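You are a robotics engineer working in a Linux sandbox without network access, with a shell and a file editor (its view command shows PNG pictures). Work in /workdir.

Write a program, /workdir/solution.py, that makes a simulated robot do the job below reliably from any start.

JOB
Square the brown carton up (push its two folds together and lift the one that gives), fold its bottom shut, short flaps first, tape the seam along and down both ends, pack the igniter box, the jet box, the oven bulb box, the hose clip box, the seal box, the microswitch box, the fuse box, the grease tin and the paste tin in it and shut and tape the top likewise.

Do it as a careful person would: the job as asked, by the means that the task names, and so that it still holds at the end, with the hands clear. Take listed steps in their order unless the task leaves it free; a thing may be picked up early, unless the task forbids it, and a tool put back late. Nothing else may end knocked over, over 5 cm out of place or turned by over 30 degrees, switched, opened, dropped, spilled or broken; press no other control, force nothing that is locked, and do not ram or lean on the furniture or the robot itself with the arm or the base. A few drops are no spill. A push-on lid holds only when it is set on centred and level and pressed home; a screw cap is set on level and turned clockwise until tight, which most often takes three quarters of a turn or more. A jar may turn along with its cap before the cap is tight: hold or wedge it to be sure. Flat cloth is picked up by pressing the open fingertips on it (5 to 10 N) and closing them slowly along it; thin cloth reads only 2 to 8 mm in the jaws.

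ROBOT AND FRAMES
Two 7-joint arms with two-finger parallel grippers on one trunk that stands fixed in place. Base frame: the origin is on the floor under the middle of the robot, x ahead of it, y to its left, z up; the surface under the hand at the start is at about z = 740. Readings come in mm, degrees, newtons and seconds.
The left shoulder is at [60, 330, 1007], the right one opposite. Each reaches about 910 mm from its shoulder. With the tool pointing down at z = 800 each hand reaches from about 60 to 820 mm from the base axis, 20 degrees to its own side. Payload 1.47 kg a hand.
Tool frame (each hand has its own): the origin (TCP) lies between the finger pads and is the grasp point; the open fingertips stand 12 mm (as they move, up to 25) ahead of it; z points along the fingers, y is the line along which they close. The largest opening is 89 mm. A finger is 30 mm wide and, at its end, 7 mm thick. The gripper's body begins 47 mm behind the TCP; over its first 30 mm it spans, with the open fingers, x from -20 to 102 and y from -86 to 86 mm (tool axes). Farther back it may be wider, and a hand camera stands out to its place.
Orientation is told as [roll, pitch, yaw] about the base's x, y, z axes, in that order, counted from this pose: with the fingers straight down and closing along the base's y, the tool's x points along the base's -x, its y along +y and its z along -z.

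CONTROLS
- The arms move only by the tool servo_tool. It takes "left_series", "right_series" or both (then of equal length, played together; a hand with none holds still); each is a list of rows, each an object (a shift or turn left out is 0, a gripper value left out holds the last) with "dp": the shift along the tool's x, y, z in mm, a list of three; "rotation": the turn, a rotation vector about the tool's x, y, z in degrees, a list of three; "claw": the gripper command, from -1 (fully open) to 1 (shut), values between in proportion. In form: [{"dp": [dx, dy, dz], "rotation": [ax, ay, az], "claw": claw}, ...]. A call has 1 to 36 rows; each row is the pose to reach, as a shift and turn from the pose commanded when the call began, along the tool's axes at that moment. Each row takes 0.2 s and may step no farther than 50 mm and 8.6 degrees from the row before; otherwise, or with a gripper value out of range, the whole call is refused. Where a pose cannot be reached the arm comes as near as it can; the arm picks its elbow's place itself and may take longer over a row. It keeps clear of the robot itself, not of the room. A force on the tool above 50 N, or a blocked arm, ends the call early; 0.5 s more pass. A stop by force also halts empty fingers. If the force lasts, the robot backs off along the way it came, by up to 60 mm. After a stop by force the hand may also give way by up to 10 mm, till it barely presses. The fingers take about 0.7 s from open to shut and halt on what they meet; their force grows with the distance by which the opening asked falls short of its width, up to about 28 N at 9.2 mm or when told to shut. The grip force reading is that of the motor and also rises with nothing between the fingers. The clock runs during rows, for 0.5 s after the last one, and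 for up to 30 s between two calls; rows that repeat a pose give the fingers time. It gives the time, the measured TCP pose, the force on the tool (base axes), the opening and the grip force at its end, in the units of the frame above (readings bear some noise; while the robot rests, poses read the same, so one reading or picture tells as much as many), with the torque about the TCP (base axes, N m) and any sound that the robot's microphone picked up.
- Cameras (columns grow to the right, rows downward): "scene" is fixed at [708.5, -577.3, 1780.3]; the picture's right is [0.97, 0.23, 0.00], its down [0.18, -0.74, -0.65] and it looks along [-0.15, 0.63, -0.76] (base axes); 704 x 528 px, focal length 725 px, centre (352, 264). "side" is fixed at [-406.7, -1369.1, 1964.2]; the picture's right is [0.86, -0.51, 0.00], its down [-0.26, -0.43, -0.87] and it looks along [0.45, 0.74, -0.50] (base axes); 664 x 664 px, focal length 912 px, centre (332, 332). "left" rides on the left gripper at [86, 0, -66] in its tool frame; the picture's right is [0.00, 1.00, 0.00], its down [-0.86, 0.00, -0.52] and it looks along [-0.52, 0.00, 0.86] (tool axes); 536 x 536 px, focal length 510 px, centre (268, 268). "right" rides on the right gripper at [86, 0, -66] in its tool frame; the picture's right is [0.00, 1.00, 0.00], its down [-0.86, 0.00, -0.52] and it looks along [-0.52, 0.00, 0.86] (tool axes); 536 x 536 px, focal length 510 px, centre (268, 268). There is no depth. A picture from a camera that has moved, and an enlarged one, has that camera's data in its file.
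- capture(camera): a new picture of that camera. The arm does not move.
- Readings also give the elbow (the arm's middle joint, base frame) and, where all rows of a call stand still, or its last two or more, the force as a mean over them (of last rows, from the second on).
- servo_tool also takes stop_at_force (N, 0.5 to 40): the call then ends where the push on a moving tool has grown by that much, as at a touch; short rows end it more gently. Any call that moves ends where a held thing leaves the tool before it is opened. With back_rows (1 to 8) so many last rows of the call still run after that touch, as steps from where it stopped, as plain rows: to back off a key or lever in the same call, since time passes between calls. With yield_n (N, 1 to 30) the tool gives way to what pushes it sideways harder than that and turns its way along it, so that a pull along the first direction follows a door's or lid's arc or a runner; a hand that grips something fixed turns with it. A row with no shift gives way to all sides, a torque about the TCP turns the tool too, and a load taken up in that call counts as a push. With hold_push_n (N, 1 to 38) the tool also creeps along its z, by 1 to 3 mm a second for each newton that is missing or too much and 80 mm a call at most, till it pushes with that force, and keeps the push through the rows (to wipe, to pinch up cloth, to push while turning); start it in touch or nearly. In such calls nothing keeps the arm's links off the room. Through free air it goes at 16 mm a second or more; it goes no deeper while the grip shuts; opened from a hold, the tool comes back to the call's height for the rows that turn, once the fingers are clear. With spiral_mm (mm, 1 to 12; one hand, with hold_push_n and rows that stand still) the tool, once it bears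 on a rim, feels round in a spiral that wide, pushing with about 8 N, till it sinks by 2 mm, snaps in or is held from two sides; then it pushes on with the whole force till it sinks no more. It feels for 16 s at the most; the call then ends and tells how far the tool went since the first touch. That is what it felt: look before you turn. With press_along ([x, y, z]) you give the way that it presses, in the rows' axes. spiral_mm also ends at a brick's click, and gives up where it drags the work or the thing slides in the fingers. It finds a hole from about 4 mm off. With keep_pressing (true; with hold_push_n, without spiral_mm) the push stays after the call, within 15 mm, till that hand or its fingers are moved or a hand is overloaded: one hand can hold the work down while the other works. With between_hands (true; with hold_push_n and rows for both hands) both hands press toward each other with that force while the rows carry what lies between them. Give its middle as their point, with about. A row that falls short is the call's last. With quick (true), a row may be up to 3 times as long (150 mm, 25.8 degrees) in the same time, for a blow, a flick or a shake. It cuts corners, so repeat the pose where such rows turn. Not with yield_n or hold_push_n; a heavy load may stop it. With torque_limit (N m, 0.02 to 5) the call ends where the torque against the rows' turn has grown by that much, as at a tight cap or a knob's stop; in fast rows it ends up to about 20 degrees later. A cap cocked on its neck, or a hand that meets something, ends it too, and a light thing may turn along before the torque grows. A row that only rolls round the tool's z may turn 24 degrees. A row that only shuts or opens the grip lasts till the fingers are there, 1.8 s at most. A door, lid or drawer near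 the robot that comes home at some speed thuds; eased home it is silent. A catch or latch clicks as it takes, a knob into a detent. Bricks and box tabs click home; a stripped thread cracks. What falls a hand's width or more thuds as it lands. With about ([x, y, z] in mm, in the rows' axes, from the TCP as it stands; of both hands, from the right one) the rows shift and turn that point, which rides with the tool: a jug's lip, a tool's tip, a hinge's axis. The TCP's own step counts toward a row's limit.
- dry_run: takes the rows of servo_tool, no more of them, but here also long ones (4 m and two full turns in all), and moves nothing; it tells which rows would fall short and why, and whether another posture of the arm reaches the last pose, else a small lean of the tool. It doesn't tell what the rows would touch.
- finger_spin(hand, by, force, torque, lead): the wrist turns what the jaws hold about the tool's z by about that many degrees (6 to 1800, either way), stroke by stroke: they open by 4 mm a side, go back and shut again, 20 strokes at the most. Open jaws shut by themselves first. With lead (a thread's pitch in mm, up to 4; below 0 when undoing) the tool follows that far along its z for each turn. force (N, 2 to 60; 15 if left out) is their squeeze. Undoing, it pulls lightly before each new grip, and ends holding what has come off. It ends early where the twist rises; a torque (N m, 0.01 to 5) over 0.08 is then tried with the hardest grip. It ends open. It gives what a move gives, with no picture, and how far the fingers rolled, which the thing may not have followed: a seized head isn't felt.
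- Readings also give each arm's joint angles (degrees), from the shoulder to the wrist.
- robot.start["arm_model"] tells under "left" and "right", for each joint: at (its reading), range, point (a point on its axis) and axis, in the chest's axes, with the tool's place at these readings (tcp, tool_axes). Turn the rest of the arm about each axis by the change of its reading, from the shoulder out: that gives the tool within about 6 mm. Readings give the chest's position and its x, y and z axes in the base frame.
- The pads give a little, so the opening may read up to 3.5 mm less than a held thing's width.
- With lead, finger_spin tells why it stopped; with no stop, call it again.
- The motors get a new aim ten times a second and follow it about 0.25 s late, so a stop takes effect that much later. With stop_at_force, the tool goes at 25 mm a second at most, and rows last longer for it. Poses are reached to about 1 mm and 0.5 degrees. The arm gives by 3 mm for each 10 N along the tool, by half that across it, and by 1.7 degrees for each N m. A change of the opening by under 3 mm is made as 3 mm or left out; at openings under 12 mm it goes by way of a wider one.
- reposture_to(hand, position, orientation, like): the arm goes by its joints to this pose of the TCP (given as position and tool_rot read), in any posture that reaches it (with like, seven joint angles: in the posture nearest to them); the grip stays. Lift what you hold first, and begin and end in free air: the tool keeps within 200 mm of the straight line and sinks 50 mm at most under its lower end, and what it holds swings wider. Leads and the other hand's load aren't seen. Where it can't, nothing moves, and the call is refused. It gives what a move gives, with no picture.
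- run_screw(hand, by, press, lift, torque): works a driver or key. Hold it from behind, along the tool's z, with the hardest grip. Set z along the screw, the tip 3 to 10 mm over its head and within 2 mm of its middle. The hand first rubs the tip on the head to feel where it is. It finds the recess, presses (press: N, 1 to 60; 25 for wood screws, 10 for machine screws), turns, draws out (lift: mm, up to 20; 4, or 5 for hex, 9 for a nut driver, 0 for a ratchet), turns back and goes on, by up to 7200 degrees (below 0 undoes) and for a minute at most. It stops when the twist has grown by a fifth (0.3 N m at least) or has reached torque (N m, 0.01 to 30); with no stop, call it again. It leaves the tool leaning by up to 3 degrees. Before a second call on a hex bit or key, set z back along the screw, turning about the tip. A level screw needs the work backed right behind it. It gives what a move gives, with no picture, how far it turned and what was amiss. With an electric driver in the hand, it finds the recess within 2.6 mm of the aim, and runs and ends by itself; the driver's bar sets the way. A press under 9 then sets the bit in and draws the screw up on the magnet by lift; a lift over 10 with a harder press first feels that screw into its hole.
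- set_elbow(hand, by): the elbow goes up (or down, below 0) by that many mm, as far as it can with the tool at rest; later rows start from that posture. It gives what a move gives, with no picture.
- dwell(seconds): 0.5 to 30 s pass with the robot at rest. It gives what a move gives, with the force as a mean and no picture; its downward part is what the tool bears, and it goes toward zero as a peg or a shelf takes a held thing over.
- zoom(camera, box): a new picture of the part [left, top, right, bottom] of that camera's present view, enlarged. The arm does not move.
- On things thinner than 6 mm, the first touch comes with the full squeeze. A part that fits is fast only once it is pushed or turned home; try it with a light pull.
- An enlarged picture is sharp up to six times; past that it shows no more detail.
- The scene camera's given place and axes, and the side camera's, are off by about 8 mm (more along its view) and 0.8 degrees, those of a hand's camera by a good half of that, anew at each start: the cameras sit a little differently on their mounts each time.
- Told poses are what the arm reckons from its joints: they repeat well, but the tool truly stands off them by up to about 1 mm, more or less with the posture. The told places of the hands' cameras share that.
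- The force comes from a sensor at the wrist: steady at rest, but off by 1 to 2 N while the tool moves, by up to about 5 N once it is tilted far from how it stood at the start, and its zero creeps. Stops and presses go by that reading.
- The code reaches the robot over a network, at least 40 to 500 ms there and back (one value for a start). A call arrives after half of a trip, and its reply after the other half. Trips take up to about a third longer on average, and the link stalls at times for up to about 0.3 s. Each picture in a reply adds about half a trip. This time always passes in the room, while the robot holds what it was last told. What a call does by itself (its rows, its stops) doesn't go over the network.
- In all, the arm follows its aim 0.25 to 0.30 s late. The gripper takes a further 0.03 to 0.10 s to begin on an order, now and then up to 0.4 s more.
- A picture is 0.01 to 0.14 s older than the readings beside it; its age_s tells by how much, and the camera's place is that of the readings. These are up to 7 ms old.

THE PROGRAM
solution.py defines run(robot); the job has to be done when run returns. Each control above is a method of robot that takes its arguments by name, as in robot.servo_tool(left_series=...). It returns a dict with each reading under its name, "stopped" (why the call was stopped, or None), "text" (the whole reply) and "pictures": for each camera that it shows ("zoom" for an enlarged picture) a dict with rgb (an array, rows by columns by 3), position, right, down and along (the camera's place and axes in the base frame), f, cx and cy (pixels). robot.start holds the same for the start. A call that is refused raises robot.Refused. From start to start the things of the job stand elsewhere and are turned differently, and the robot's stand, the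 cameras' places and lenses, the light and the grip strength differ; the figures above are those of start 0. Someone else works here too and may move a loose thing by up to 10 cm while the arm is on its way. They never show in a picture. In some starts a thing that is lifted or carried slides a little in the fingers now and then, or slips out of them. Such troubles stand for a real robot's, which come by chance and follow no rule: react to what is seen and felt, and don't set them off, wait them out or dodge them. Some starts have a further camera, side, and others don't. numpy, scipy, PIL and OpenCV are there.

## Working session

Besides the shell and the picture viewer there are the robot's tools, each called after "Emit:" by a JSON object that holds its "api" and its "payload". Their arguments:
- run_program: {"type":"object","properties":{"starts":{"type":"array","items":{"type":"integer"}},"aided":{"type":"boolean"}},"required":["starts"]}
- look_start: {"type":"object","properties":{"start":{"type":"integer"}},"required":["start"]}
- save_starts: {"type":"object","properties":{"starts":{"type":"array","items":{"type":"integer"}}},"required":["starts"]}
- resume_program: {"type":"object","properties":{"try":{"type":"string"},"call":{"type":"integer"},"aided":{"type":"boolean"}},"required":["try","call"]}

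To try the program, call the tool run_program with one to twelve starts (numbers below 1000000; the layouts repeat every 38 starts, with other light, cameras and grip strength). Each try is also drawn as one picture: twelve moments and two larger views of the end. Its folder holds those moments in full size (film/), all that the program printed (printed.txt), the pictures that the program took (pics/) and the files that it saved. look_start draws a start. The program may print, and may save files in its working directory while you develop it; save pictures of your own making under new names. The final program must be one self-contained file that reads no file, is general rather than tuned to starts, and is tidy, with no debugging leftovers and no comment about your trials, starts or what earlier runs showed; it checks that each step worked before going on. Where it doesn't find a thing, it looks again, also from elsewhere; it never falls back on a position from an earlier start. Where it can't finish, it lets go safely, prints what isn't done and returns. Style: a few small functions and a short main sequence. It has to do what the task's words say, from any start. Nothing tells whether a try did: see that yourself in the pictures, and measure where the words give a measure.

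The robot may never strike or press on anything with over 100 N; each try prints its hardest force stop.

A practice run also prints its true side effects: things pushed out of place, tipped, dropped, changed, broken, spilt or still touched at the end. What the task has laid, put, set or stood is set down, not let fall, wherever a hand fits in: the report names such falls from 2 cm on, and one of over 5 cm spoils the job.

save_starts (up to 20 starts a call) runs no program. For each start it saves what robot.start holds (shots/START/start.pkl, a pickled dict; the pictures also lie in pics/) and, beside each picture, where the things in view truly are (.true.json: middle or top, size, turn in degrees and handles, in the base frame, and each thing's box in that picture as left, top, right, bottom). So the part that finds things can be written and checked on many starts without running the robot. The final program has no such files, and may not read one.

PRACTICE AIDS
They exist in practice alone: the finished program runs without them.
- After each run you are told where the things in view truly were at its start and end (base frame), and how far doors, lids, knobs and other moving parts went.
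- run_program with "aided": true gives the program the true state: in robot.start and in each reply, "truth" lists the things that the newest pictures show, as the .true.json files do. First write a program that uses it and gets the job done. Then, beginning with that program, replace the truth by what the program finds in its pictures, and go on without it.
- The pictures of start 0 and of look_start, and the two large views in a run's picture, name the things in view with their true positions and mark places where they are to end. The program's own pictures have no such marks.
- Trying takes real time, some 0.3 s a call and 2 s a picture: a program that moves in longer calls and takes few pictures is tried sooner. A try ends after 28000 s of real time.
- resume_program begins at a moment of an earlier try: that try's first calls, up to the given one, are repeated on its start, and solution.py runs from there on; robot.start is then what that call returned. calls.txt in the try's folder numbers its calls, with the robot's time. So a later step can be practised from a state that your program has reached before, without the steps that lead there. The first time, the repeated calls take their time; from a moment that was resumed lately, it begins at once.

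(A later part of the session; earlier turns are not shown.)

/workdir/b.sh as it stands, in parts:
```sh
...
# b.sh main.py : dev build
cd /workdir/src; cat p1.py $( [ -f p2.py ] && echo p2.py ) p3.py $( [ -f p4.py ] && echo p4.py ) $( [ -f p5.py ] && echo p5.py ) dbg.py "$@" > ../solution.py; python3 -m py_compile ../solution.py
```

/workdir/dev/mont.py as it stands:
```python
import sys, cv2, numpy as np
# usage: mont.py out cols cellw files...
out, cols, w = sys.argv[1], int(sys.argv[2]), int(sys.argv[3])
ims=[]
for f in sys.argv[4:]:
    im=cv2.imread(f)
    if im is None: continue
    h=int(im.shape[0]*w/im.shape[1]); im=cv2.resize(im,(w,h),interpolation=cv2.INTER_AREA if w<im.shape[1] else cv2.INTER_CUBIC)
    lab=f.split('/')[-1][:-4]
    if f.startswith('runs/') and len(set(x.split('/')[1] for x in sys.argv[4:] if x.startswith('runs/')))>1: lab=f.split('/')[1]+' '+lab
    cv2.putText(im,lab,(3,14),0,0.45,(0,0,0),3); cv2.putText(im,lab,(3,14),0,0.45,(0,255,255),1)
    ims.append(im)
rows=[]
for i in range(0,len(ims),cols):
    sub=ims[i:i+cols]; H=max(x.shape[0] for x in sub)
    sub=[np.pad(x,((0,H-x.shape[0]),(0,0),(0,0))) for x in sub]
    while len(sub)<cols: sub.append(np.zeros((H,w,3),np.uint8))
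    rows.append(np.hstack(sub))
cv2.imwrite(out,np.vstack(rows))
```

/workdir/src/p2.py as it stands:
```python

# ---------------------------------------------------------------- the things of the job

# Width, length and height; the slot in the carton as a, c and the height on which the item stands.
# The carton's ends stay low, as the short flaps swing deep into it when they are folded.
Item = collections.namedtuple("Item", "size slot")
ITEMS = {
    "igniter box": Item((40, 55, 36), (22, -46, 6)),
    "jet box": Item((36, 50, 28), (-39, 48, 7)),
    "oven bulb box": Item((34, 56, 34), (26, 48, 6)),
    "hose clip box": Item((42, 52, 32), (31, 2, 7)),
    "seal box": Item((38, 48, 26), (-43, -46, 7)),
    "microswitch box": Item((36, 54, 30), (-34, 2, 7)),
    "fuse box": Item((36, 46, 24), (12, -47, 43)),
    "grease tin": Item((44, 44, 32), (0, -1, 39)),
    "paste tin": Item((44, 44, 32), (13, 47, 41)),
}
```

```bash
cd /workdir; cat src/p5.py src/dbg.py src/m2.py src/st.py
```

```text
# ---------------------------------------------------------------- packing

GRIP_DEPTH, TRANSIT = 14.0, TABLE + 250


def block(xs, ys, zs, spacing):
    spans = [np.linspace(*span, int(np.ptp(span) / spacing) + 2) for span in (xs, ys, zs)]
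    return np.stack(np.meshgrid(*spans), -1).reshape(-1, 3)


@functools.lru_cache
def hand_points(width):
    """Points all through a hand that is opened to width, in its tool frame."""
    half, end, knuckle = width / 2, tip(width), np.interp(width, [0, 44, 58, 89], [51, 71, 76, 86])
    finger = np.r_[block((-15, 15), (half, half + 7), (end - 9, end), 8),
                   block((-15, 15), (half, half + 13), (end - 40, end - 9), 8),
                   block((-15, 15), (half, knuckle), (-75, -45), 40)]
    return np.r_[finger, finger * (1, -1, 1), block((-38, 38), (-51, 51), (-330, -85), 40),
                 block((-58, 0), (-25, 25), (-125, -85), 60), block((0, 110), (-20, 20), (-103, -68), 40)]


def solid(name, place):
    """An item as an obstacle: x, y, yaw, half sides, height and the radius by which it is rounded."""
    width, length, height = ITEMS[name].size
    return (*place, 0, 0, height, width / 2) if "tin" in name else (*place, width / 2, length / 2, height, 0)


def gaps(points, obstacles):
    """How far each point stays from the nearest obstacle."""
    x, y, yaw, half_x, half_y, height, radius = np.array(obstacles).T[..., None]
    dx, dy = points[:, 0] - x, points[:, 1] - y
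    u, v = abs(dx * cos(yaw) + dy * sin(yaw)) - half_x, abs(dy * cos(yaw) - dx * sin(yaw)) - half_y
    aside = np.hypot(u.clip(0), v.clip(0)) + np.maximum(u, v).clip(None, 0) - radius
    return np.maximum(aside, points[:, 2] - TABLE - height).min(0)


class Grasp:
    """The left hand round an item, with its camera turned by side from the item's width, and leaning toward it."""

    def __init__(self, name, place, side, lean=0, play=13):
        width, length, height = ITEMS[name].size
        self.side, self.lean, self.play = side, lean, play
        self.size = width if side % 180 else length
        self.direct = lean == 0 and self.size == length
        camera = heading(place[2] + side)
        self.pose = placed(vec(*place[:2], TABLE + height - GRIP_DEPTH + abs(lean) / 8),
                           axes(camera * sin(lean) - Z * cos(lean), camera), tip(self.size) * Z)

    def room(self, obstacles):
        """How far the hand stays from all obstacles, up to 10 mm; far below 0 where the arm cannot take the pose."""
        twisted, outward = swing_twist("left", self.pose)
        distance = np.linalg.norm((self.pose[0] - SHOULDER["left"])[:2])
        straight_wrist = self.pose[1][:, 2] @ heading(outward) > sin(distance / 9 - 35)
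        if stretch("left", shifted(self.pose, 40 * Z)) > REACH or abs(twisted[6] - outward) > 140 or straight_wrist:
            return -1000
        return min(10, gaps(self.pose[0] + hand_points(self.size + self.play) @ self.pose[1].T, obstacles).min())


def best_grasp(name, place, obstacles):
    """The roomiest grasp, by preference one that is upright and on the item's length, as the carton needs it."""
    grasps = [Grasp(name, place, side, lean, play) for side in range(0, 360, 30 if "tin" in name else 90)
              for lean in range(-24, 45, 4) for play in (13, 8)]
    return max(grasps, key=lambda g: min(g.room(obstacles), 6) + 3 * g.direct + g.play / 2.5 - abs(g.lean) / 20)


def free_place(name, grasp, obstacles, ground):
    """Where an item held in an awkward grasp can be set down and taken anew; ground outlines safe table."""
    spots = block((300, 800), (-100, 600), (TABLE, TABLE), 20)[::2]
    spots = spots[[cv2.pointPolygonTest(ground, spot[:2], True) > 12 for spot in spots]]
    best = -np.inf, None
    for spot in spots[np.argsort(-gaps(spots, obstacles))][:120]:
        for yaw in range(0, 360, 30):
            place = vec(*spot[:2], yaw)
            room = min(Grasp(name, place, grasp.side, grasp.lean, grasp.play).room(obstacles),
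                       max(Grasp(name, place, side).room(obstacles) for side in (0, 180)),
                       gaps(spot[None], obstacles)[0] - 36)
            if room >= 10:
                return place
            best = max(best, (room, tuple(place)))
    say("poor free place", best)  #D
    return vec(*best[1])


def take(bot, grasp):
    """Closes the hand on an item and lifts it; tells whether it holds the item."""
    bot.move(dict(left=shifted(grasp.pose, 32 * Z)), step=20, widths=dict(left=grasp.size + grasp.play))
    bot.move(dict(left=grasp.pose), step=5, stop_at_force=6)
    if not bot.last["stopped"]:
        bot.grip("left", grasp.size - 4)
    log(bot, f"picked {bot.opening('left')} {bot.last['left_grasp_force']}")  #D
    held = abs(bot.opening("left") - grasp.size) < 2.5
    bot.move(dict(left=shifted(grasp.pose, 40 * Z)), step=12, widths={} if held else dict(left=grasp.size + grasp.play))
    return held


def set_down(bot, pose, opening):
    """Carries the item to the pose, lowers it till it stands and lets go."""
    bot.move(above(dict(left=bot.aim["left"]), TRANSIT), above(dict(left=pose), TRANSIT), step=25)
    bot.move(dict(left=shifted(pose, 40 * Z)), step=15)
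    bot.move(dict(left=shifted(pose, -3 * Z)), step=5, stop_at_force=3)
    log(bot, f"  down {bot.pose('left')[0][2] - pose[0][2]:.0f}")  #D
    bot.grip("left", opening)
    bot.move(dict(left=shifted(pose, 40 * Z)), above(dict(left=pose), TRANSIT), step=20)


def slot_pose(box, name):
    """The left hand's pose that stands an item in its slot, tilted so that the hand clears the carton's rim."""
    (_, length, height), (a, c, floor) = ITEMS[name].size, ITEMS[name].slot
    camera = -box.c if c > 20 else box.c
    roll, pitch = 0.28 * a, 9 * (abs(c) < 20 and floor < 20)
    rotation = turned(box.c, -roll) @ axes(camera * sin(pitch) - Z * cos(pitch), camera)
    bottom = vec(0, 0, tip(length) + height - GRIP_DEPTH)
    return placed(box.at(a, c, floor + length / 2 * sin(abs(roll)) + pitch / 3), rotation, bottom)


def pack(bot, box, flat, places):
    """Packs all items. One that cannot be taken upright by its length is first moved to a free place."""
    corners = [flat.at(a, c, 0)[:2] for a in (-126, 126) for c in (-185, 0)]
    ground = cv2.convexHull(np.float32(corners + [place[:2] for place in places.values()]))
    fixed = [(*box.centre[:2], bearing(box.a), HALF_LONG + 5, HALF_WIDE + 5, 182, 0),       # the carton
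             (*box.centre[:2], bearing(box.a), HALF_LONG + 5, 150, 150, 0),                 # its spread flaps
             (500, max(465, ground[..., 1].max() + 72) + 500, 0, 900, 500, 900, 0),         # what may stand on the left
             (flat.centre[0] + 810, 0, 0, 500, 900, 900, 0)]                                # and behind
    for name in ITEMS:
        for _ in range(6):
            obstacles = fixed + [solid(other, place) for other, place in places.items() if other != name]
            grasp = best_grasp(name, places[name], obstacles)
            spot = None if grasp.direct else free_place(name, grasp, obstacles, ground)
            say(name, "side", grasp.side, "lean", grasp.lean, "play", grasp.play, "room %.0f" % grasp.room(obstacles))  #D
            goal = slot_pose(box, name) if grasp.direct else Grasp(name, spot, grasp.side, grasp.lean).pose
            stations = [above(dict(left=grasp.pose), TRANSIT), dict(left=grasp.pose), above(dict(left=goal), TRANSIT)]
            bot.fly(stations[0], stations[1], stations[0], stations[2], dict(left=goal), widths=dict(left=grasp.size + grasp.play))
            bot.move(above(dict(left=grasp.pose), TABLE + 150))
            if not take(bot, grasp):
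                continue
            if grasp.direct:
                set_down(bot, slot_pose(box, name), grasp.size + 5)
                del places[name]
                break
            places[name] = spot
            set_down(bot, Grasp(name, places[name], grasp.side, grasp.lean).pose, grasp.size + grasp.play)
        else:
            raise Trouble(f"the {name} could not be packed")

def say(*a):
    with open('log.txt', 'a') as f: print(*a, file=f)

def T(r): return {t['name'].replace('brown carton ', ''): t for t in r['truth']}
def log(b, tag=''):
    r = b.last; t = T(r) if 'truth' in r else {}; c = t.get('brown carton')
    s = ' '.join(f"{k.replace('bottom','b').replace('top','t').replace(' flap','').replace(' ','_')}={v['now']:.0f}" for k, v in t.items() if 'now' in v and (abs(v['now'] - 90) > 2.5 if 'wall' in k else abs(v['now']) > 2 and abs(v['now'] - 90.3) > 1.5))
    for h in HANDS:
        e = b.pose(h)[0] - b.aim[h][0]; a = np.degrees(Rot.from_matrix(b.pose(h)[1] @ b.aim[h][1].T).magnitude())
        if np.linalg.norm(e) > 6 or a > 3: s += f' ERR-{h[0]}{np.round(e).astype(int).tolist()}/{a:.0f}'
    if r['left_elbow'][1] > 400 or r['right_elbow'][1] < -480: s += f" ELB{r['left_elbow']}{r['right_elbow']}"
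    extra = [l[:330] for l in r['text'].split('\n') if not l.startswith(('time_s', 'left_', 'right_', 'chest', 'left joints', 'right joints'))]
    if JOINTS: s += ' J' + str([round(x) for x in r[JOINTS + '_joint angles']])
    f = lambda h: ','.join(f'{x:.0f}' for x in b.force(h))
    say(f"#{COUNT(b)} {tag} F {f('left')} | {f('right')} {s}", (*[round(x) for x in c['centre']], round(c['yaw']), round(c['tilt'])) if c else '', *extra)
def true_walls(b):
    t = {}
    for cam in ('scene', 'side', 'left', 'right'):
        try: t.update(T(b.robot.capture(camera=cam)))
        except b.robot.Refused: pass
        if 'brown carton' in t and 'back wall' in t: break
    if 'back wall' not in t: d = 154 * heading(t['brown carton']['yaw'] + 90); t['back wall'] = dict(centre=vec(*t['brown carton']['centre']) - d * np.sign(d[1]))
    return t
def true_site(b, like, tag=''):
    t = true_walls(b); p, q = vec(*t['brown carton']['centre']), vec(*t['back wall']['centre'])
    c = unit((q - p) * [1, 1, 0]); c = c * np.sign(c @ like.c)
    s = Site((p + q) / 2, np.cross(c, Z)); d = s.centre - like.centre
    say(tag, 'site', np.round(s.centre[:2]), 'off a,c,yaw', np.round([d @ like.a, d @ like.c, wrap(bearing(s.a) - bearing(like.a))], 1), 'z', p[2], q[2])
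    return s
def true_flat(b):
    c = T(b.last).get('brown carton') or true_walls(b)['brown carton']
    e = heading(c['yaw'])
    return Site(vec(*c['centre']) + 75 * e, np.cross(e, Z))
def COUNT(b): return round(b.last['time_s'])
JOINTS = None
def snap(b, point, r, cams=('side',)):
    for cam in cams:
        try: p = b.robot.capture(camera=cam)['pictures'][cam]
        except b.robot.Refused: continue
        d = point - p['position']; z = d @ p['along']; u, v, k = p['cx'] + p['f'] * (d @ p['right']) / z, p['cy'] + p['f'] * (d @ p['down']) / z, p['f'] * r / z
        b.robot.zoom(camera=cam, box=[int(max(0, u - k)), int(max(0, v - k)), int(u + k), int(v + k)])
def record(b, before, part):
    import pickle
    with open('rec.pkl', 'ab') as f:
        for h in part: pickle.dump((h, before[0][h + '_joint angles'], before[1][h], part[h], b.last[h + '_joint angles'], b.last[h + '_elbow'], b.last['stopped'], b.last['time_s']), f)
MODEL = b'\x80\x04\x95\x8c\x06\x00\x00\x00\x00\x00\x00}\x94(\x8c\x04left\x94}\x94(\x8c\x02at\x94]\x94(G\xc0M\x01G\xae\x14z\xe1G\xc0@\n=p\xa3\xd7\nG@I\xa2\x8f\\(\xf5\xc3G@_\xc5\x1e\xb8Q\xeb\x85G@9Tz\xe1G\xae\x14G@R\xf5\x1e\xb8Q\xeb\x85G@d7\xae\x14z\xe1He\x8c\x05point\x94]\x94(]\x94(G@N\x00\x00\x00\x00\x00\x00G@t\xa0\x00\x00\x00\x00\x00G\x00\x00\x00\x00\x00\x00\x00\x00e]\x94(G@N\x00\x00\x00\x00\x00\x00G@t\xa0\x00\x00\x00\x00\x00G\x00\x00\x00\x00\x00\x00\x00\x00e]\x94(G\xc06ffffffG@h\xc0\x00\x00\x00\x00\x00G@o\x06fffffe]\x94(G@;\x00\x00\x00\x00\x00\x00G@h\xfc\xcc\xcc\xcc\xcc\xcdG@p\x9b33333e]\x94(G@w\x14\xcc\xcc\xcc\xcc\xcdG@qK33333G@o0\x00\x00\x00\x00\x00e]\x94(G@w\x14\xcc\xcc\xcc\xcc\xcdG@qK33333G@o0\x00\x00\x00\x00\x00e]\x94(G@{\x98\x00\x00\x00\x00\x00G@r\xc333333G@c\x0c\xcc\xcc\xcc\xcc\xcdee\x8c\x04axis\x94]\x94(]\x94(G\x00\x00\x00\x00\x00\x00\x00\x00G\x00\x00\x00\x00\x00\x00\x00\x00G\xbf\xf0\x00\x00\x00\x00\x00\x00e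]\x94(G\xbf\xeb#\xa2\x9cw\x9akG?\xe0\xf4\x1f!-w2G\x00\x00\x00\x00\x00\x00\x00\x00e]\x94(G?\xd2\x02u%F\n\xa6G?\xdc\xd4\xfd\xf3\xb6E\xa2G\xbf\xeb\x1d\x14\xe3\xbc\xd3[e]\x94(G\xbf\xc7\x1a\x9f\xbev\xc8\xb4G?\xec\x8bC\x95\x81\x06%G?\xda\x85\x87\x93\xdd\x97\xf6e]\x94(G\xbf\xed}\xbfH\x7f\xcb\x92G\xbf\xd3=\x07\xc8K]\xccG?\xcfo\xd2\x1f\xf2\xe4\x8fe]\x94(G\xbf\xd3\xdaQ\x19\xce\x07_G?\xeel"h\t\xd4\x95G\xbf:6\xe2\xeb\x1cC-e]\x94(G?F\xf0\x06\x8d\xb8\xba\xc7G?C\xa9*0U2aG?\xf0\x00\x00\x00\x00\x00\x00ee\x8c\x03tcp\x94]\x94(G@{\x96fffffG@r\xc1\x99\x99\x99\x99\x9aG@\x04\xcc\xcc\xcc\xcc\xcc\xcde\x8c\ttool_axes\x94]\x94(]\x94(G\xbf\xf0\x00\x00\x00\x00\x00\x00G?k\x08\x9a\x02u%FG?F\xf0\x06\x8d\xb8\xba\xc7e]\x94(G?k\x08\x9a\x02u%FG?\xf0\x00\x00\x00\x00\x00\x00G\xbfC\xa9*0U2ae]\x94(G\xbfF\xf0\x06\x8d\xb8\xba\xc7G\xbfC\xa9*0U2aG\xbf\xf0\x00\x00\x00\x00\x00\x00ee\x8c\x05range\x94]\x94(]\x94(G\xc0e\xe0\x00\x00\x00\x00\x00G@e\xe0\x00\x00\x00\x00\x00e]\x94(G\xc0]\x00\x00\x00\x00\x00\x00G@]\x80\x00\x00\x00\x00\x00e]\x94(G\xc0e\xe0\x00\x00\x00\x00\x00G@e\xe0\x00\x00\x00\x00\x00e]\x94(G\xc0\x08\x00\x00\x00\x00\x00\x00G@f\xa0\x00\x00\x00\x00\x00e]\x94(G\xc0e\xe0\x00\x00\x00\x00\x00G@e\xe0\x00\x00\x00\x00\x00e]\x94(G\xc0W\xc0\x00\x00\x00\x00\x00G@f@\x00\x00\x00\x00\x00e]\x94(G\xc0e\xe0\x00\x00\x00\x00\x00G@e\xe0\x00\x00\x00\x00\x00eeu\x8c\x05right\x94}\x94(h\x03]\x94(G@>u\xc2\x8f\\(\xf6G\xc0\x10Q\xeb\x85\x1e\xb8RG?\xc1\xeb\x85\x1e\xb8Q\xecG@\\{\x85\x1e\xb8Q\xecG?\x94z\xe1G\xae\x14{G@Q\x87\xae\x14z\xe1HG\xc0b\xaa\x8f\\(\xf5\xc3eh\x05]\x94(]\x94(G@N\x00\x00\x00\x00\x00\x00G\xc0t\xa0\x00\x00\x00\x00\x00G\x00\x00\x00\x00\x00\x00\x00\x00e]\x94(G@N\x00\x00\x00\x00\x00\x00G\xc0t\xa0\x00\x00\x00\x00\x00G\x00\x00\x00\x00\x00\x00\x00\x00e]\x94(G@E\x00\x00\x00\x00\x00\x00G\xc0uI\x99\x99\x99\x99\x9aG@rD\xcc\xcc\xcc\xcc\xcde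]\x94(G@U\xc6fffffG\xc0s\x9efffffG@r\x80\x00\x00\x00\x00\x00e]\x94(G@x0\x00\x00\x00\x00\x00G\xc0a\x10\x00\x00\x00\x00\x00G@o\x9333333e]\x94(G@x0\x00\x00\x00\x00\x00G\xc0a\x10\x00\x00\x00\x00\x00G@o\x9333333e]\x94(G@|H\x00\x00\x00\x00\x00G\xc0Xs33333G@cvfffffeeh\x0e]\x94(]\x94(G\x00\x00\x00\x00\x00\x00\x00\x00G\x00\x00\x00\x00\x00\x00\x00\x00G?\xf0\x00\x00\x00\x00\x00\x00e]\x94(G\xbf\xe09X\x10bM\xd3G?\xeb\x95\x81\x06$\xdd/G\x00\x00\x00\x00\x00\x00\x00\x00e]\x94(G\xbf\xafo\xd2\x1f\xf2\xe4\x8fG\xbf\xa2{\xb2\xfe\xc5m]G?\xef\xeb\x85\x1e\xb8Q\xece]\x94(G\xbf\xe0J\x8c\x15L\x98_G?\xeb\x8a\xda\xb9\xf5Y\xb4G\xbf*6\xe2\xeb\x1cC-e]\x94(G?\xe9\xe8>BZ\xeecG?\xde\xa4\xa8\xc1T\xc9\x86G\xbf\xd5\xba^5?|\xeee]\x94(G\xbf\xe0I\xba^5?}G?\xeb\x8a\xda\xb9\xf5Y\xb4G?\x1a6\xe2\xeb\x1cC-e]\x94(G?:6\xe2\xeb\x1cC-G?:6\xe2\xeb\x1cC-G\xbf\xf0\x00\x00\x00\x00\x00\x00eeh\x17]\x94(G@|H\x00\x00\x00\x00\x00G\xc0Xl\xcc\xcc\xcc\xcc\xcdG@\x17\x99\x99\x99\x99\x99\x9aeh\x19]\x94(]\x94(G\xbf\xf0\x00\x00\x00\x00\x00\x00G?UL\x98_\x06\xf6\x94G\xbf:6\xe2\xeb\x1cC-e]\x94(G?UL\x98_\x06\xf6\x94G?\xf0\x00\x00\x00\x00\x00\x00G?:6\xe2\xeb\x1cC-e]\x94(G?:6\xe2\xeb\x1cC-G?:6\xe2\xeb\x1cC-G\xbf\xf0\x00\x00\x00\x00\x00\x00eeh\x1e]\x94(]\x94(G\xc0e\xe0\x00\x00\x00\x00\x00G@e\xe0\x00\x00\x00\x00\x00e]\x94(G\xc0]\x00\x00\x00\x00\x00\x00G@]\x80\x00\x00\x00\x00\x00e]\x94(G\xc0e\xe0\x00\x00\x00\x00\x00G@e\xe0\x00\x00\x00\x00\x00e]\x94(G\xc0\x08\x00\x00\x00\x00\x00\x00G@f\xa0\x00\x00\x00\x00\x00e]\x94(G\xc0e\xe0\x00\x00\x00\x00\x00G@e\xe0\x00\x00\x00\x00\x00e]\x94(G\xc0W\xc0\x00\x00\x00\x00\x00G@f@\x00\x00\x00\x00\x00e]\x94(G\xc0e\xe0\x00\x00\x00\x00\x00G@e\xe0\x00\x00\x00\x00\x00eeuu.'
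def true_thing(b, name, cam):
    return T(b.robot.capture(camera=cam)).get(name) or T(b.robot.capture(camera='scene'))[name]

def taping(bot, box, top, flat):
    box = true_site(bot, box, 'long')
    bot.fly(dict(right=eased('right', (vec(flat.centre[0] - 40, flat.centre[1] - 270, 1080), axes(-Z, X)))), widths=dict(right=89))
    g = true_thing(bot, 'red tape gun', 'right')
    home = take_gun(bot, (vec(*g['centre'][:2], GUN_HEIGHT), turned(Z, g['yaw'])))
    tape_seam(bot, box, top)
    put_gun_back(bot, home)
    bot.robot.capture(camera='scene')

def folding(bot, box, top, start):
    fold_short_flaps(bot, box, top)
    bot.park(*HANDS)
    box = true_site(bot, box, 'short')
    fold_long_flaps(bot, box, top, start)
    bot.park(*HANDS)

def packing(bot, box, flat):
    known = {}
    bot.fly(dict(left=(vec(520, 300, 1080), axes(-Z, -Y))), widths=dict(left=89))
    for cam in ('left', 'scene', 'side'):
        try: known.update(T(bot.robot.capture(camera=cam)))
        except bot.robot.Refused: pass
    for p in ((660, 250), (620, 420), (450, 330)):
        if all(n in known for n in ITEMS): break
        bot.fly(dict(left=eased('left', (vec(*p, 1050), axes(-Z, -Y))))); known.update(T(bot.robot.capture(camera='left')))
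    pack(bot, box, flat, {n: vec(*known[n]['centre'][:2], known[n]['yaw']) for n in ITEMS})
    bot.fly(dict(left=(box.at(0, -60, 290), axes(-Z, box.c))), widths=dict(left=89))
    for k, t in T(bot.robot.capture(camera='left')).items():
        if k in ITEMS: d = vec(*t['centre']) - box.centre; say(k, np.round([d @ box.a, d @ box.c, d[2]]), ITEMS[k].slot, t.get('tilt'))
    bot.park('left')

def run(robot):
    bot = Bot(robot)
    flat = Site(vec(*FLAT), -X) if STAGE else None
    if STAGE == 0: bot.park(*HANDS); flat = true_flat(bot)
    near = min(flat.at(a, c, 0)[0] for a in (-126, 126) for c in (-185, 185))
    site = Site(vec(max(near + 80, min(540, flat.centre[0] + 30)), flat.centre[1] - SHIFT), heading(165))
    def mark(k): say('== stage', k, 'at', bot.last['time_s']); return STAGE <= k <= END
    if mark(0):
        box = square_up(bot, flat)
        bot.park(*HANDS)
        tumble(bot, true_site(bot, box, 'squared'), (0, HALF_LONG + 20), site, (-20, FLAP + 1 + HIGH / 2))
        bot.park(*HANDS)
    if mark(1): folding(bot, true_site(bot, site, 'bottom up'), BOTTOM_UP, -15)
    if mark(2): taping(bot, site, BOTTOM_UP, flat)
    if mark(3):
        tumble(bot, true_site(bot, site, 'taped'), (0, BOTTOM_UP - 50), site, (-36, HALF_LONG))
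        box = true_site(bot, Site(site.at(0, 0, 0), site.a), 'on end')
        tumble(bot, box, (2, HALF_LONG + 20), site, (-20, 78))
        bot.park(*HANDS)
    if mark(4): spread_long_flaps(bot, true_site(bot, site, 'upright')); bot.park(*HANDS)
    if mark(5): packing(bot, true_site(bot, site, 'spread'), flat)
    if mark(6): folding(bot, true_site(bot, site, 'packed'), UPRIGHT, -80)
    if mark(7): taping(bot, site, UPRIGHT, flat); true_site(bot, site, 'end')
SHIFT = 45
LEAN = 31
STAGE, END, FLAT, JOINTS = 0, 9, (624, 20), None
```

```bash
cd /workdir; grep '^MODEL' src/dbg.py > src/model.py; sed -i '/^MODEL/d' src/dbg.py; sed -i 's/dbg.py "\$@"/dbg.py model.py "$@"/' b.sh; ./b.sh m2.py st.py; cat b.sh; ls runs | tail -3
```

```text
#!/bin/bash
# b.sh main.py : dev build
cd /workdir/src; cat p1.py $( [ -f p2.py ] && echo p2.py ) p3.py $( [ -f p4.py ] && echo p4.py ) $( [ -f p5.py ] && echo p5.py ) dbg.py model.py "$@" > ../solution.py; python3 -m py_compile ../solution.py
038_start20
039_start20
040_start20
```

Emit:
{"api": "run_program", "payload": {"starts": [20], "aided": true}}

```text
start 20: the program crashed; ended at 579 s after 278 calls; force stops 0; side effects: none; picture: runs/041_start20/film.png
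truly, at the start (base frame, mm): brown carton middle [624.0, 95.0, 742.0], turned -90.0 degrees; igniter box middle [515.0, 336.0, 758.0], turned 148.0 degrees; brown carton inside top [579.0, 95.0, 818.0], turned -90.0 degrees; jet box middle [499.0, 263.0, 754.0], turned -4.0 degrees; oven bulb box middle [602.0, 360.0, 757.0], turned -93.0 degrees; hose clip box middle [704.0, 252.0, 756.0], turned 81.0 degrees; seal box middle [703.0, 393.0, 753.0], turned 108.0 degrees; microswitch box middle [820.0, 202.0, 755.0], turned -143.0 degrees; fuse box middle [599.0, 241.0, 752.0], turned 95.0 degrees; grease tin middle [811.0, 301.0, 756.0], turned -47.0 degrees; paste tin middle [824.0, 108.0, 756.0], turned 46.0 degrees; brown carton back bottom flap middle [535.0, -55.0, 751.0], turned to 0.0 degrees (shut 90.0, open 0.0); brown carton right bottom flap middle [539.0, -90.0, 744.0], turned to -0.0 degrees (shut 90.0, open 0.0); brown carton back wall middle [624.0, -55.0, 751.0], turned to 178.0 degrees (shut 90.0, open 0.0); brown carton right wall middle [624.0, -90.0, 744.0], turned to 2.0 degrees (shut 90.0, open 0.0); brown carton left bottom flap middle [539.0, 130.0, 748.0], turned to 0.0 degrees (shut 90.0, open 0.0)
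truly, at the end (base frame, mm): brown carton middle [599.0, 47.0, 792.0], turned -13.0 degrees; igniter box middle [572.0, 20.0, 764.0], turned 78.0 degrees; brown carton inside top [582.0, -28.0, 748.0], turned -13.0 degrees; jet box middle [612.0, -83.0, 761.0], turned 78.0 degrees; oven bulb box middle [544.0, -71.0, 764.0], turned 77.0 degrees; hose clip box middle [696.0, 192.0, 756.0], turned 82.0 degrees; seal box middle [703.0, 393.0, 753.0], turned 108.0 degrees; microswitch box middle [820.0, 202.0, 755.0], turned -143.0 degrees; fuse box middle [599.0, 258.0, 752.0], turned 93.0 degrees; grease tin middle [811.0, 301.0, 756.0], turned -47.0 degrees; paste tin middle [824.0, 108.0, 756.0], turned 46.0 degrees; brown carton front top flap middle [607.0, 80.0, 862.0], turned to -60.8 degrees (shut 90.0, open 0.0); brown carton back top flap middle [559.0, -136.0, 862.0], turned to -61.1 degrees (shut 90.0, open 0.0); brown carton front bottom flap middle [591.0, 10.0, 742.0], turned to 90.2 degrees (shut 90.0, open 0.0); brown carton right wall middle [692.0, -54.0, 792.0], turned to 88.8 degrees (shut 90.0, open 0.0); brown carton right bottom flap middle [655.0, -45.0, 746.0], turned to 89.9 degrees (shut 90.0, open 0.0)
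truly, parts that move: brown carton back bottom flap turns from 90 (shut) to 0 (open) degrees: 0 at the start, 0 to 90.4 on the way, 90.2 at the end; brown carton right bottom flap turns from 90 (shut) to 0 (open) degrees: -0 at the start, -0 to 91.6 on the way, 89.9 at the end; brown carton back wall turns from 90 (shut) to 0 (open) degrees: 178 at the start, 45.4 to 178 on the way, 91.2 at the end; brown carton right wall turns from 90 (shut) to 0 (open) degrees: 2 at the start, 2 to 134.6 on the way, 88.8 at the end; brown carton left bottom flap turns from 90 (shut) to 0 (open) degrees: 0 at the start, 0 to 150.1 on the way, 89.9 at the end; brown carton front bottom flap turns from 90 (shut) to 0 (open) degrees: 0 at the start, 0 to 90.4 on the way, 90.2 at the end; brown carton left wall turns from 90 (shut) to 0 (open) degrees: 2 at the start, 2 to 134.6 on the way, 88.8 at the end; brown carton left top flap turns from 90 (shut) to 0 (open) degrees: 0 at the start, 0 to 0.2 on the way, 0.2 at the end
Traceback (most recent call last):
  File "solution.py", line 850, in run
    if mark(5): packing(bot, true_site(bot, site, 'spread'), flat)
                ~~~~~~~^^^^^^^^^^^^^^^^^^^^^^^^^^^^^^^^^^^^^^^^^^^
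  File "solution.py", line 824, in packing
    pack(bot, box, flat, {n: vec(*known[n]['centre'][:2], known[n]['yaw']) for n in ITEMS})
    ~~~~^^^^^^^^^^^^^^^^^^^^^^^^^^^^^^^^^^^^^^^^^^^^^^^^^^^^^^^^^^^^^^^^^^^^^^^^^^^^^^^^^^^
  File "solution.py", line 748, in pack
    raise Trouble(f"the {name} could not be packed")
<run_path>.Trouble: the hose clip box could not be packed
```

```bash
cd /workdir; cut -c1-230 runs/041_start20/log.txt
```

```text
== stage 0 at 10.8
#25 at folds F 0,0,0 | 0,0,0 left_wall=2 right_wall=2 (624, 95, 742, -90, 0)
#30 popped F 0,3,-0 | -0,-3,-0 left_wall=71 right_wall=71 back_wall=109 (625, 75, 791, -90, 27)
#43 bent F 0,1,0 | -0,-0,-1 left_wall=134 right_wall=134 back_wall=46 (624, 97, 846, -90, 72)
#46 stood F 0,0,0 | -1,0,0 back_wall=83 left_wall=97 right_wall=97 (624, 84, 853, 90, 97)
squared site [624.  19.] off a,c,yaw [ 0. 21.  0.] z 854.0 854.0
strain left 54 [ 68.  -5. -51. 128. 142.  23. -53.]
#80 clasped 73 F -1,8,0 | -2,-7,2  (626, 96, 853, -93, 90)
#87 rolled F 3,9,-0 | -3,-8,-0  ERR-l[3, 7, 0]/1 (601, 49, 879, 165, 90)
#88 down F 2,9,2 | -4,-8,2  ERR-l[3, 6, 2]/0 (601, 49, 866, 165, 90)
== stage 1 at 103.6
bottom up site [578. -26.] off a,c,yaw [-0.3  1.  -0.8] z 866.0 866.0
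#128 short F 2,-1,2 | -1,1,3 left_b=150 (600, 48, 866, 165, 90)
#134 short rest F 0,0,0 | 0,-0,0  (599, 47, 866, 165, 90)
short site [577. -26.] off a,c,yaw [ 0.8  0.8 -0.8] z 866.0 866.0
#154 long 30 F 2,7,3 | -4,-6,3 back_b=25 front_b=24 ERR-l[3, 5, 2]/1 (600, 48, 866, 165, 90)
#161 long F -1,6,11 | -3,-4,11 front_b=88 ERR-l[3, 4, 9]/1 ERR-r[1, -2, 8]/1 (600, 48, 866, 165, 90)
#163 long rest F 0,0,-0 | -0,1,0 front_b=49 back_b=50 (599, 47, 866, 165, 90)
== stage 2 at 170.9
long site [578. -26.] off a,c,yaw [ 0.1  1.6 -1.3] z 866.0 866.0
#192 gun 22.0 27.8 F 0,0,-0 | 0,-0,-4 back_b=50 front_b=49 (599, 47, 866, 165, 90)
#204 held F -2,2,16 | -0,-0,-4  ERR-l[1, -2, 11]/1 (599, 46, 866, 165, 90)
#212 free F -2,1,15 | -1,1,-4  ERR-l[1, -3, 12]/1 (599, 46, 866, 165, 90)
#215   press 4.5 F -3,1,15 | 3,-1,-4  ERR-l[1, -3, 12]/1 (599, 46, 866, 165, 90)
#216   press 6.6 F -3,1,16 | 4,-1,-3  ERR-l[1, -3, 12]/1 (599, 46, 866, 165, 90)
#219 far top F -3,1,15 | 4,-1,-4  ERR-l[1, -3, 12]/1 (599, 46, 867, 165, 90) heard: rip, rip
#223 on top F -2,1,15 | 0,0,4  ERR-l[1, -3, 12]/1 (599, 46, 866, 165, 90) heard: rip
#229 left off F -0,-0,-0 | -0,1,5  (599, 46, 866, 165, 90)
#238 middle F 0,-0,-0 | -1,0,5  (599, 47, 866, 165, 90)
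#242 near F 0,-0,-0 | 0,0,4  (599, 47, 866, 165, 90) heard: rip, rip
#252 held F -6,3,16 | -0,0,5  ERR-l[1, 0, 13]/0 (599, 46, 866, 165, 90)
#256 over F -5,2,16 | -1,1,-4  ERR-l[1, 0, 13]/0 (599, 46, 866, 165, 90)
#258 round F -2,1,16 | -4,2,-4  ERR-l[1, -1, 13]/0 (600, 45, 866, 165, 90)
#259   press 2.6 F -1,0,15 | -6,2,-3  ERR-l[2, 0, 13]/1 (600, 45, 866, 165, 90) heard: rip
#260   press 3.7 F -1,1,15 | -6,2,-4  ERR-l[2, 0, 13]/1 (601, 45, 866, 165, 90)
#261   press 4.9 F -0,0,15 | -7,2,-3  ERR-l[2, -1, 13]/1 (601, 45, 866, 165, 90)
#264 deep real 120.3 -70.3 50.6 F 0,0,15 | -6,2,-4  ERR-l[2, -1, 13]/1 (601, 45, 866, 165, 90) heard: rip
#266 cut 46 real 120.0 -70.0 44.7 F 1,-0,15 | -5,2,-4  ERR-l[2, 0, 13]/1 (601, 45, 866, 165, 90)
#267 cut 42 real 121.7 -66.7 41.0 F 3,-1,14 | -10,4,-1  ERR-l[4, 0, 13]/1 ERR-r[-5, 3, 1]/1 (602, 45, 866, 165, 90)
#268 cut 38 real 125.6 -65.6 36.6 F 6,-3,13 | -13,4,2  ERR-l[4, 0, 13]/1 ERR-r[-6, 3, 3]/1 (602, 45, 866, 165, 90)
#270 cut 34 real 128.4 -63.9 32.7 F 6,-2,14 | -14,4,5  ERR-l[4, 0, 13]/1 ERR-r[-7, 5, 4]/1 (603, 45, 866, 165, 90)
#274 cut 46 real 118.8 -57.4 44.8 F 5,-2,14 | -4,1,-4  ERR-l[4, 0, 13]/1 (603, 45, 866, 165, 90)
#276 SOUND F 4,-1,14 | -5,2,-4  ERR-l[4, 0, 13]/1 ERR-r[9, -2, 7]/5 (603, 45, 866, 165, 90) heard: snap
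#276 cut 42 real 119.1 -57.1 40.7 F 4,-1,14 | -5,2,-4  ERR-l[4, 0, 13]/1 (603, 45, 866, 165, 90) heard: snap
#279 off F 4,-1,14 | -1,1,-4  ERR-l[4, 0, 13]/1 (603, 45, 866, 165, 90)
== stage 3 at 316.2
taped site [578. -28.] off a,c,yaw [-1.3  2.8 -1.2] z 866.0 866.0
strain left 115 [ 10.  -1.   5. 128. 121.  38. -38.]
strain right 29 [-40.  -8.  64. 158.   8. -51. 101.]
#338 clasped 75 F 2,8,-0 | -4,-8,2  ERR-l[3, 8, 0]/1 (601, 47, 866, 165, 90)
#345 rolled F 3,9,-0 | -3,-8,0  ERR-l[2, 7, 0]/0 ERR-r[1, -6, -2]/0 (633, 41, 866, -100, 91)
#346 down F 3,9,2 | -4,-9,3  ERR-l[3, 7, 2]/0 ERR-r[1, -6, 0]/0 (633, 40, 854, -105, 91)
on end site [612. -34.] off a,c,yaw [-34.7   0.   -0.5] z 854.0 853.0
strain right 78 [-41.  -1.  63. 153.   6. -48.  97.]
#367 clasped 73 F 1,7,0 | -3,-8,2  ERR-l[2, 7, 0]/1 (632, 42, 854, -104, 91)
#374 rolled F 2,10,0 | -2,-8,-1  ERR-l[2, 7, 0]/1 ERR-r[1, -6, -1]/0 (599, 50, 829, -15, 90)
#375 down F 2,9,0 | -2,-8,-0  ERR-l[2, 7, -1]/1 ERR-r[1, -6, -1]/0 (600, 50, 814, -15, 90)
== stage 4 at 387.9
upright site [580. -26.] off a,c,yaw [-1.8  1.1  1.8] z 792.0 792.0
#409 spread F 1,-1,4 | -1,1,6 back_t=-105 (596, 48, 792, -14, 90)
#413 spread rest F 0,0,0 | -1,0,0 back_t=-61 (596, 48, 792, -14, 90)
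== stage 5 at 421.4
spread site [579. -27.] off a,c,yaw [-1.5  1.7  2.2] z 792.0 792.0
igniter box side 180 lean 0 play 13 room 6
#437 picked 54.5 12.3 F -0,-0,0 | 0,-0,0 back_t=-61 front_t=-61 (596, 48, 792, -14, 90)
#449   down -2 F 0,-0,0 | -0,-0,0 front_t=-61 (596, 48, 792, -14, 90) stopped in row 9 (left hand): the force on the tool changed by as much as was asked; the commanded pose now lies on the row's line, as far along as the tool got
jet box side 0 lean 0 play 13 room 10
#464 picked 49.6 13.6 F 0,-0,0 | -0,-0,0 front_t=-61 back_t=-61 (596, 48, 792, -14, 90)
#477   down -3 F 0,-0,-0 | 0,-0,0  (596, 48, 792, -14, 90)
oven bulb box side 0 lean 0 play 13 room 10
#494 picked 55.2 12.5 F 0,-0,0 | -0,0,0 back_t=-61 front_t=-61 (596, 48, 792, -14, 90)
#509   down 2 F 1,-1,1 | 0,-0,0 back_t=-61 (599, 47, 792, -13, 90) stopped in row 9 (left hand): the force on the tool changed by as much as was asked; the commanded pose now lies on the row's line, as far along as the tool got
hose clip box side 0 lean 0 play 13 room 10
#523 picked 47.6 0.0 F 0,-0,0 | -0,0,0 front_t=-61 back_t=-61 (599, 47, 792, -13, 90)
hose clip box side 0 lean 0 play 13 room 10
#533 picked 47.6 0.1 F 0,-0,-0 | -0,-0,0 front_t=-61 back_t=-61 (599, 47, 792, -13, 90)
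hose clip box side 0 lean 0 play 13 room 10
#544 picked 47.6 0.0 F 0,-0,0 | -0,-0,0 front_t=-61 back_t=-61 (599, 47, 792, -13, 90)
hose clip box side 0 lean 0 play 13 room 10
#554 picked 47.6 0.1 F 0,-0,0 | -0,-0,0 front_t=-61 back_t=-61 (599, 47, 792, -13, 90)
hose clip box side 0 lean 0 play 13 room 10
#565 picked 47.6 0.1 F 0,-0,-0 | 0,0,0 front_t=-61 back_t=-61 (599, 47, 792, -13, 90)
hose clip box side 0 lean 0 play 13 room 10
#577 picked 47.6 0.1 F 0,-0,0 | -0,0,0 front_t=-61 back_t=-61 (599, 47, 792, -13, 90)
```

View /workdir/runs/041_start20/film.png

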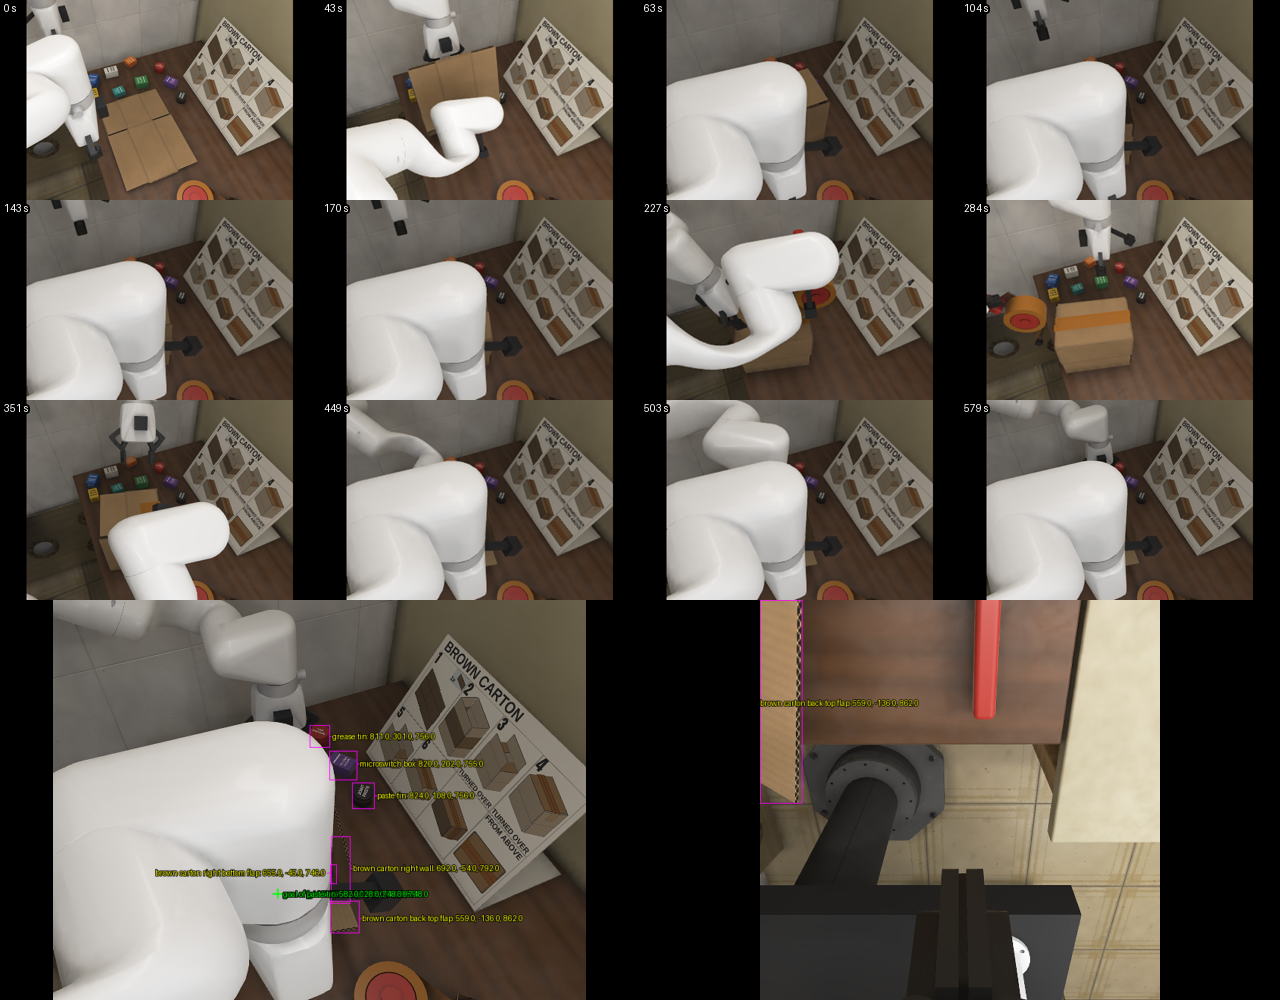

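```bash
cd /workdir; cat dev/tools.py | head -50; ls shots/3 shots/3/pics; python3 dev/mont.py v/a.png 5 300 $(for i in 0 1 3 5 6 7 8 9 10 11 12 13 14 15 16 17 18 19 21 22; do ls shots/$i/pics/*left.png; done)
```

```text
import sys, json, pickle, glob, numpy as np, cv2
sys.path.insert(0,'/workdir/dev')
from scipy.spatial.transform import Rotation as Rot
def load(png):
    c=json.load(open(png[:-4]+'.json'))
    for k in ('position','right','down','along'): c[k]=np.array(c[k],float)
    c['rgb']=cv2.imread(png)[:,:,::-1].copy()
    return c
def proj(c,P):
    d=np.asarray(P,float)-c['position']; z=d@c['along']
    return np.stack([c['cx']+c['f']*(d@c['right'])/z, c['cy']+c['f']*(d@c['down'])/z],-1)
def ray(c,u,v): return c['along']+c['right']*(u-c['cx'])/c['f']+c['down']*(v-c['cy'])/c['f']
def onz(c,u,v,z):
    d=ray(c,u,v); return c['position']+d*(z-c['position'][2])/d[2]
def rect(c,O,ax,ay,xr,yr,s=4,grid=10):
    """picture resampled on plane O+x*ax+y*ay ; x right, y up"""
    xs=np.arange(xr[0],xr[1],1/s); ys=np.arange(yr[1],yr[0],-1/s)
    X,Y=np.meshgrid(xs,ys); P=np.asarray(O,float)+X[...,None]*np.asarray(ax,float)+Y[...,None]*np.asarray(ay,float)
    uv=(proj(c,P)-0.5).astype(np.float32)
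    im=cv2.remap(c['rgb'][:,:,::-1].copy(),uv[...,0],uv[...,1],cv2.INTER_CUBIC)
    if grid:
        ov=im.copy()
        for x in range(int(np.ceil(xr[0]/grid))*grid,int(xr[1]),grid):
            u=int(round((x-xr[0])*s)); cv2.line(ov,(u,0),(u,im.shape[0]),(0,255,0) if x%(5*grid)==0 else (255,255,0),1)
        for y in range(int(np.ceil(yr[0]/grid))*grid,int(yr[1]),grid):
            v=int(round((yr[1]-y)*s)); cv2.line(ov,(0,v),(im.shape[1],v),(0,255,0) if y%(5*grid)==0 else (255,255,0),1)
        im=cv2.addWeighted(im,0.75,ov,0.25,0)
        for x in range(int(np.ceil(xr[0]/grid/2))*grid*2,int(xr[1]),grid*2): cv2.putText(im,str(x),(int((x-xr[0])*s)+1,10),0,0.35,(0,255,255),1)
        for y in range(int(np.ceil(yr[0]/grid/2))*grid*2,int(yr[1]),grid*2): cv2.putText(im,str(y),(1,int((yr[1]-y)*s)-1),0,0.35,(0,255,255),1)
    return im
def start(i): return pickle.load(open(f'/workdir/shots/{i}/start.pkl','rb'))
def truth(i):
    T={}
    for f in glob.glob(f'/workdir/shots/{i}/pics/*.true.json'):
        for t in json.load(open(f))['things']: T[t['name']]=t
    return T
shots/3:
pics
start.pkl

shots/3/pics:
000_left.json
000_left.png
000_left.true.json
000_right.json
000_right.png
000_right.true.json
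000_scene.json
000_scene.png
000_scene.true.json
000_side.json
000_side.png
000_side.true.json
```

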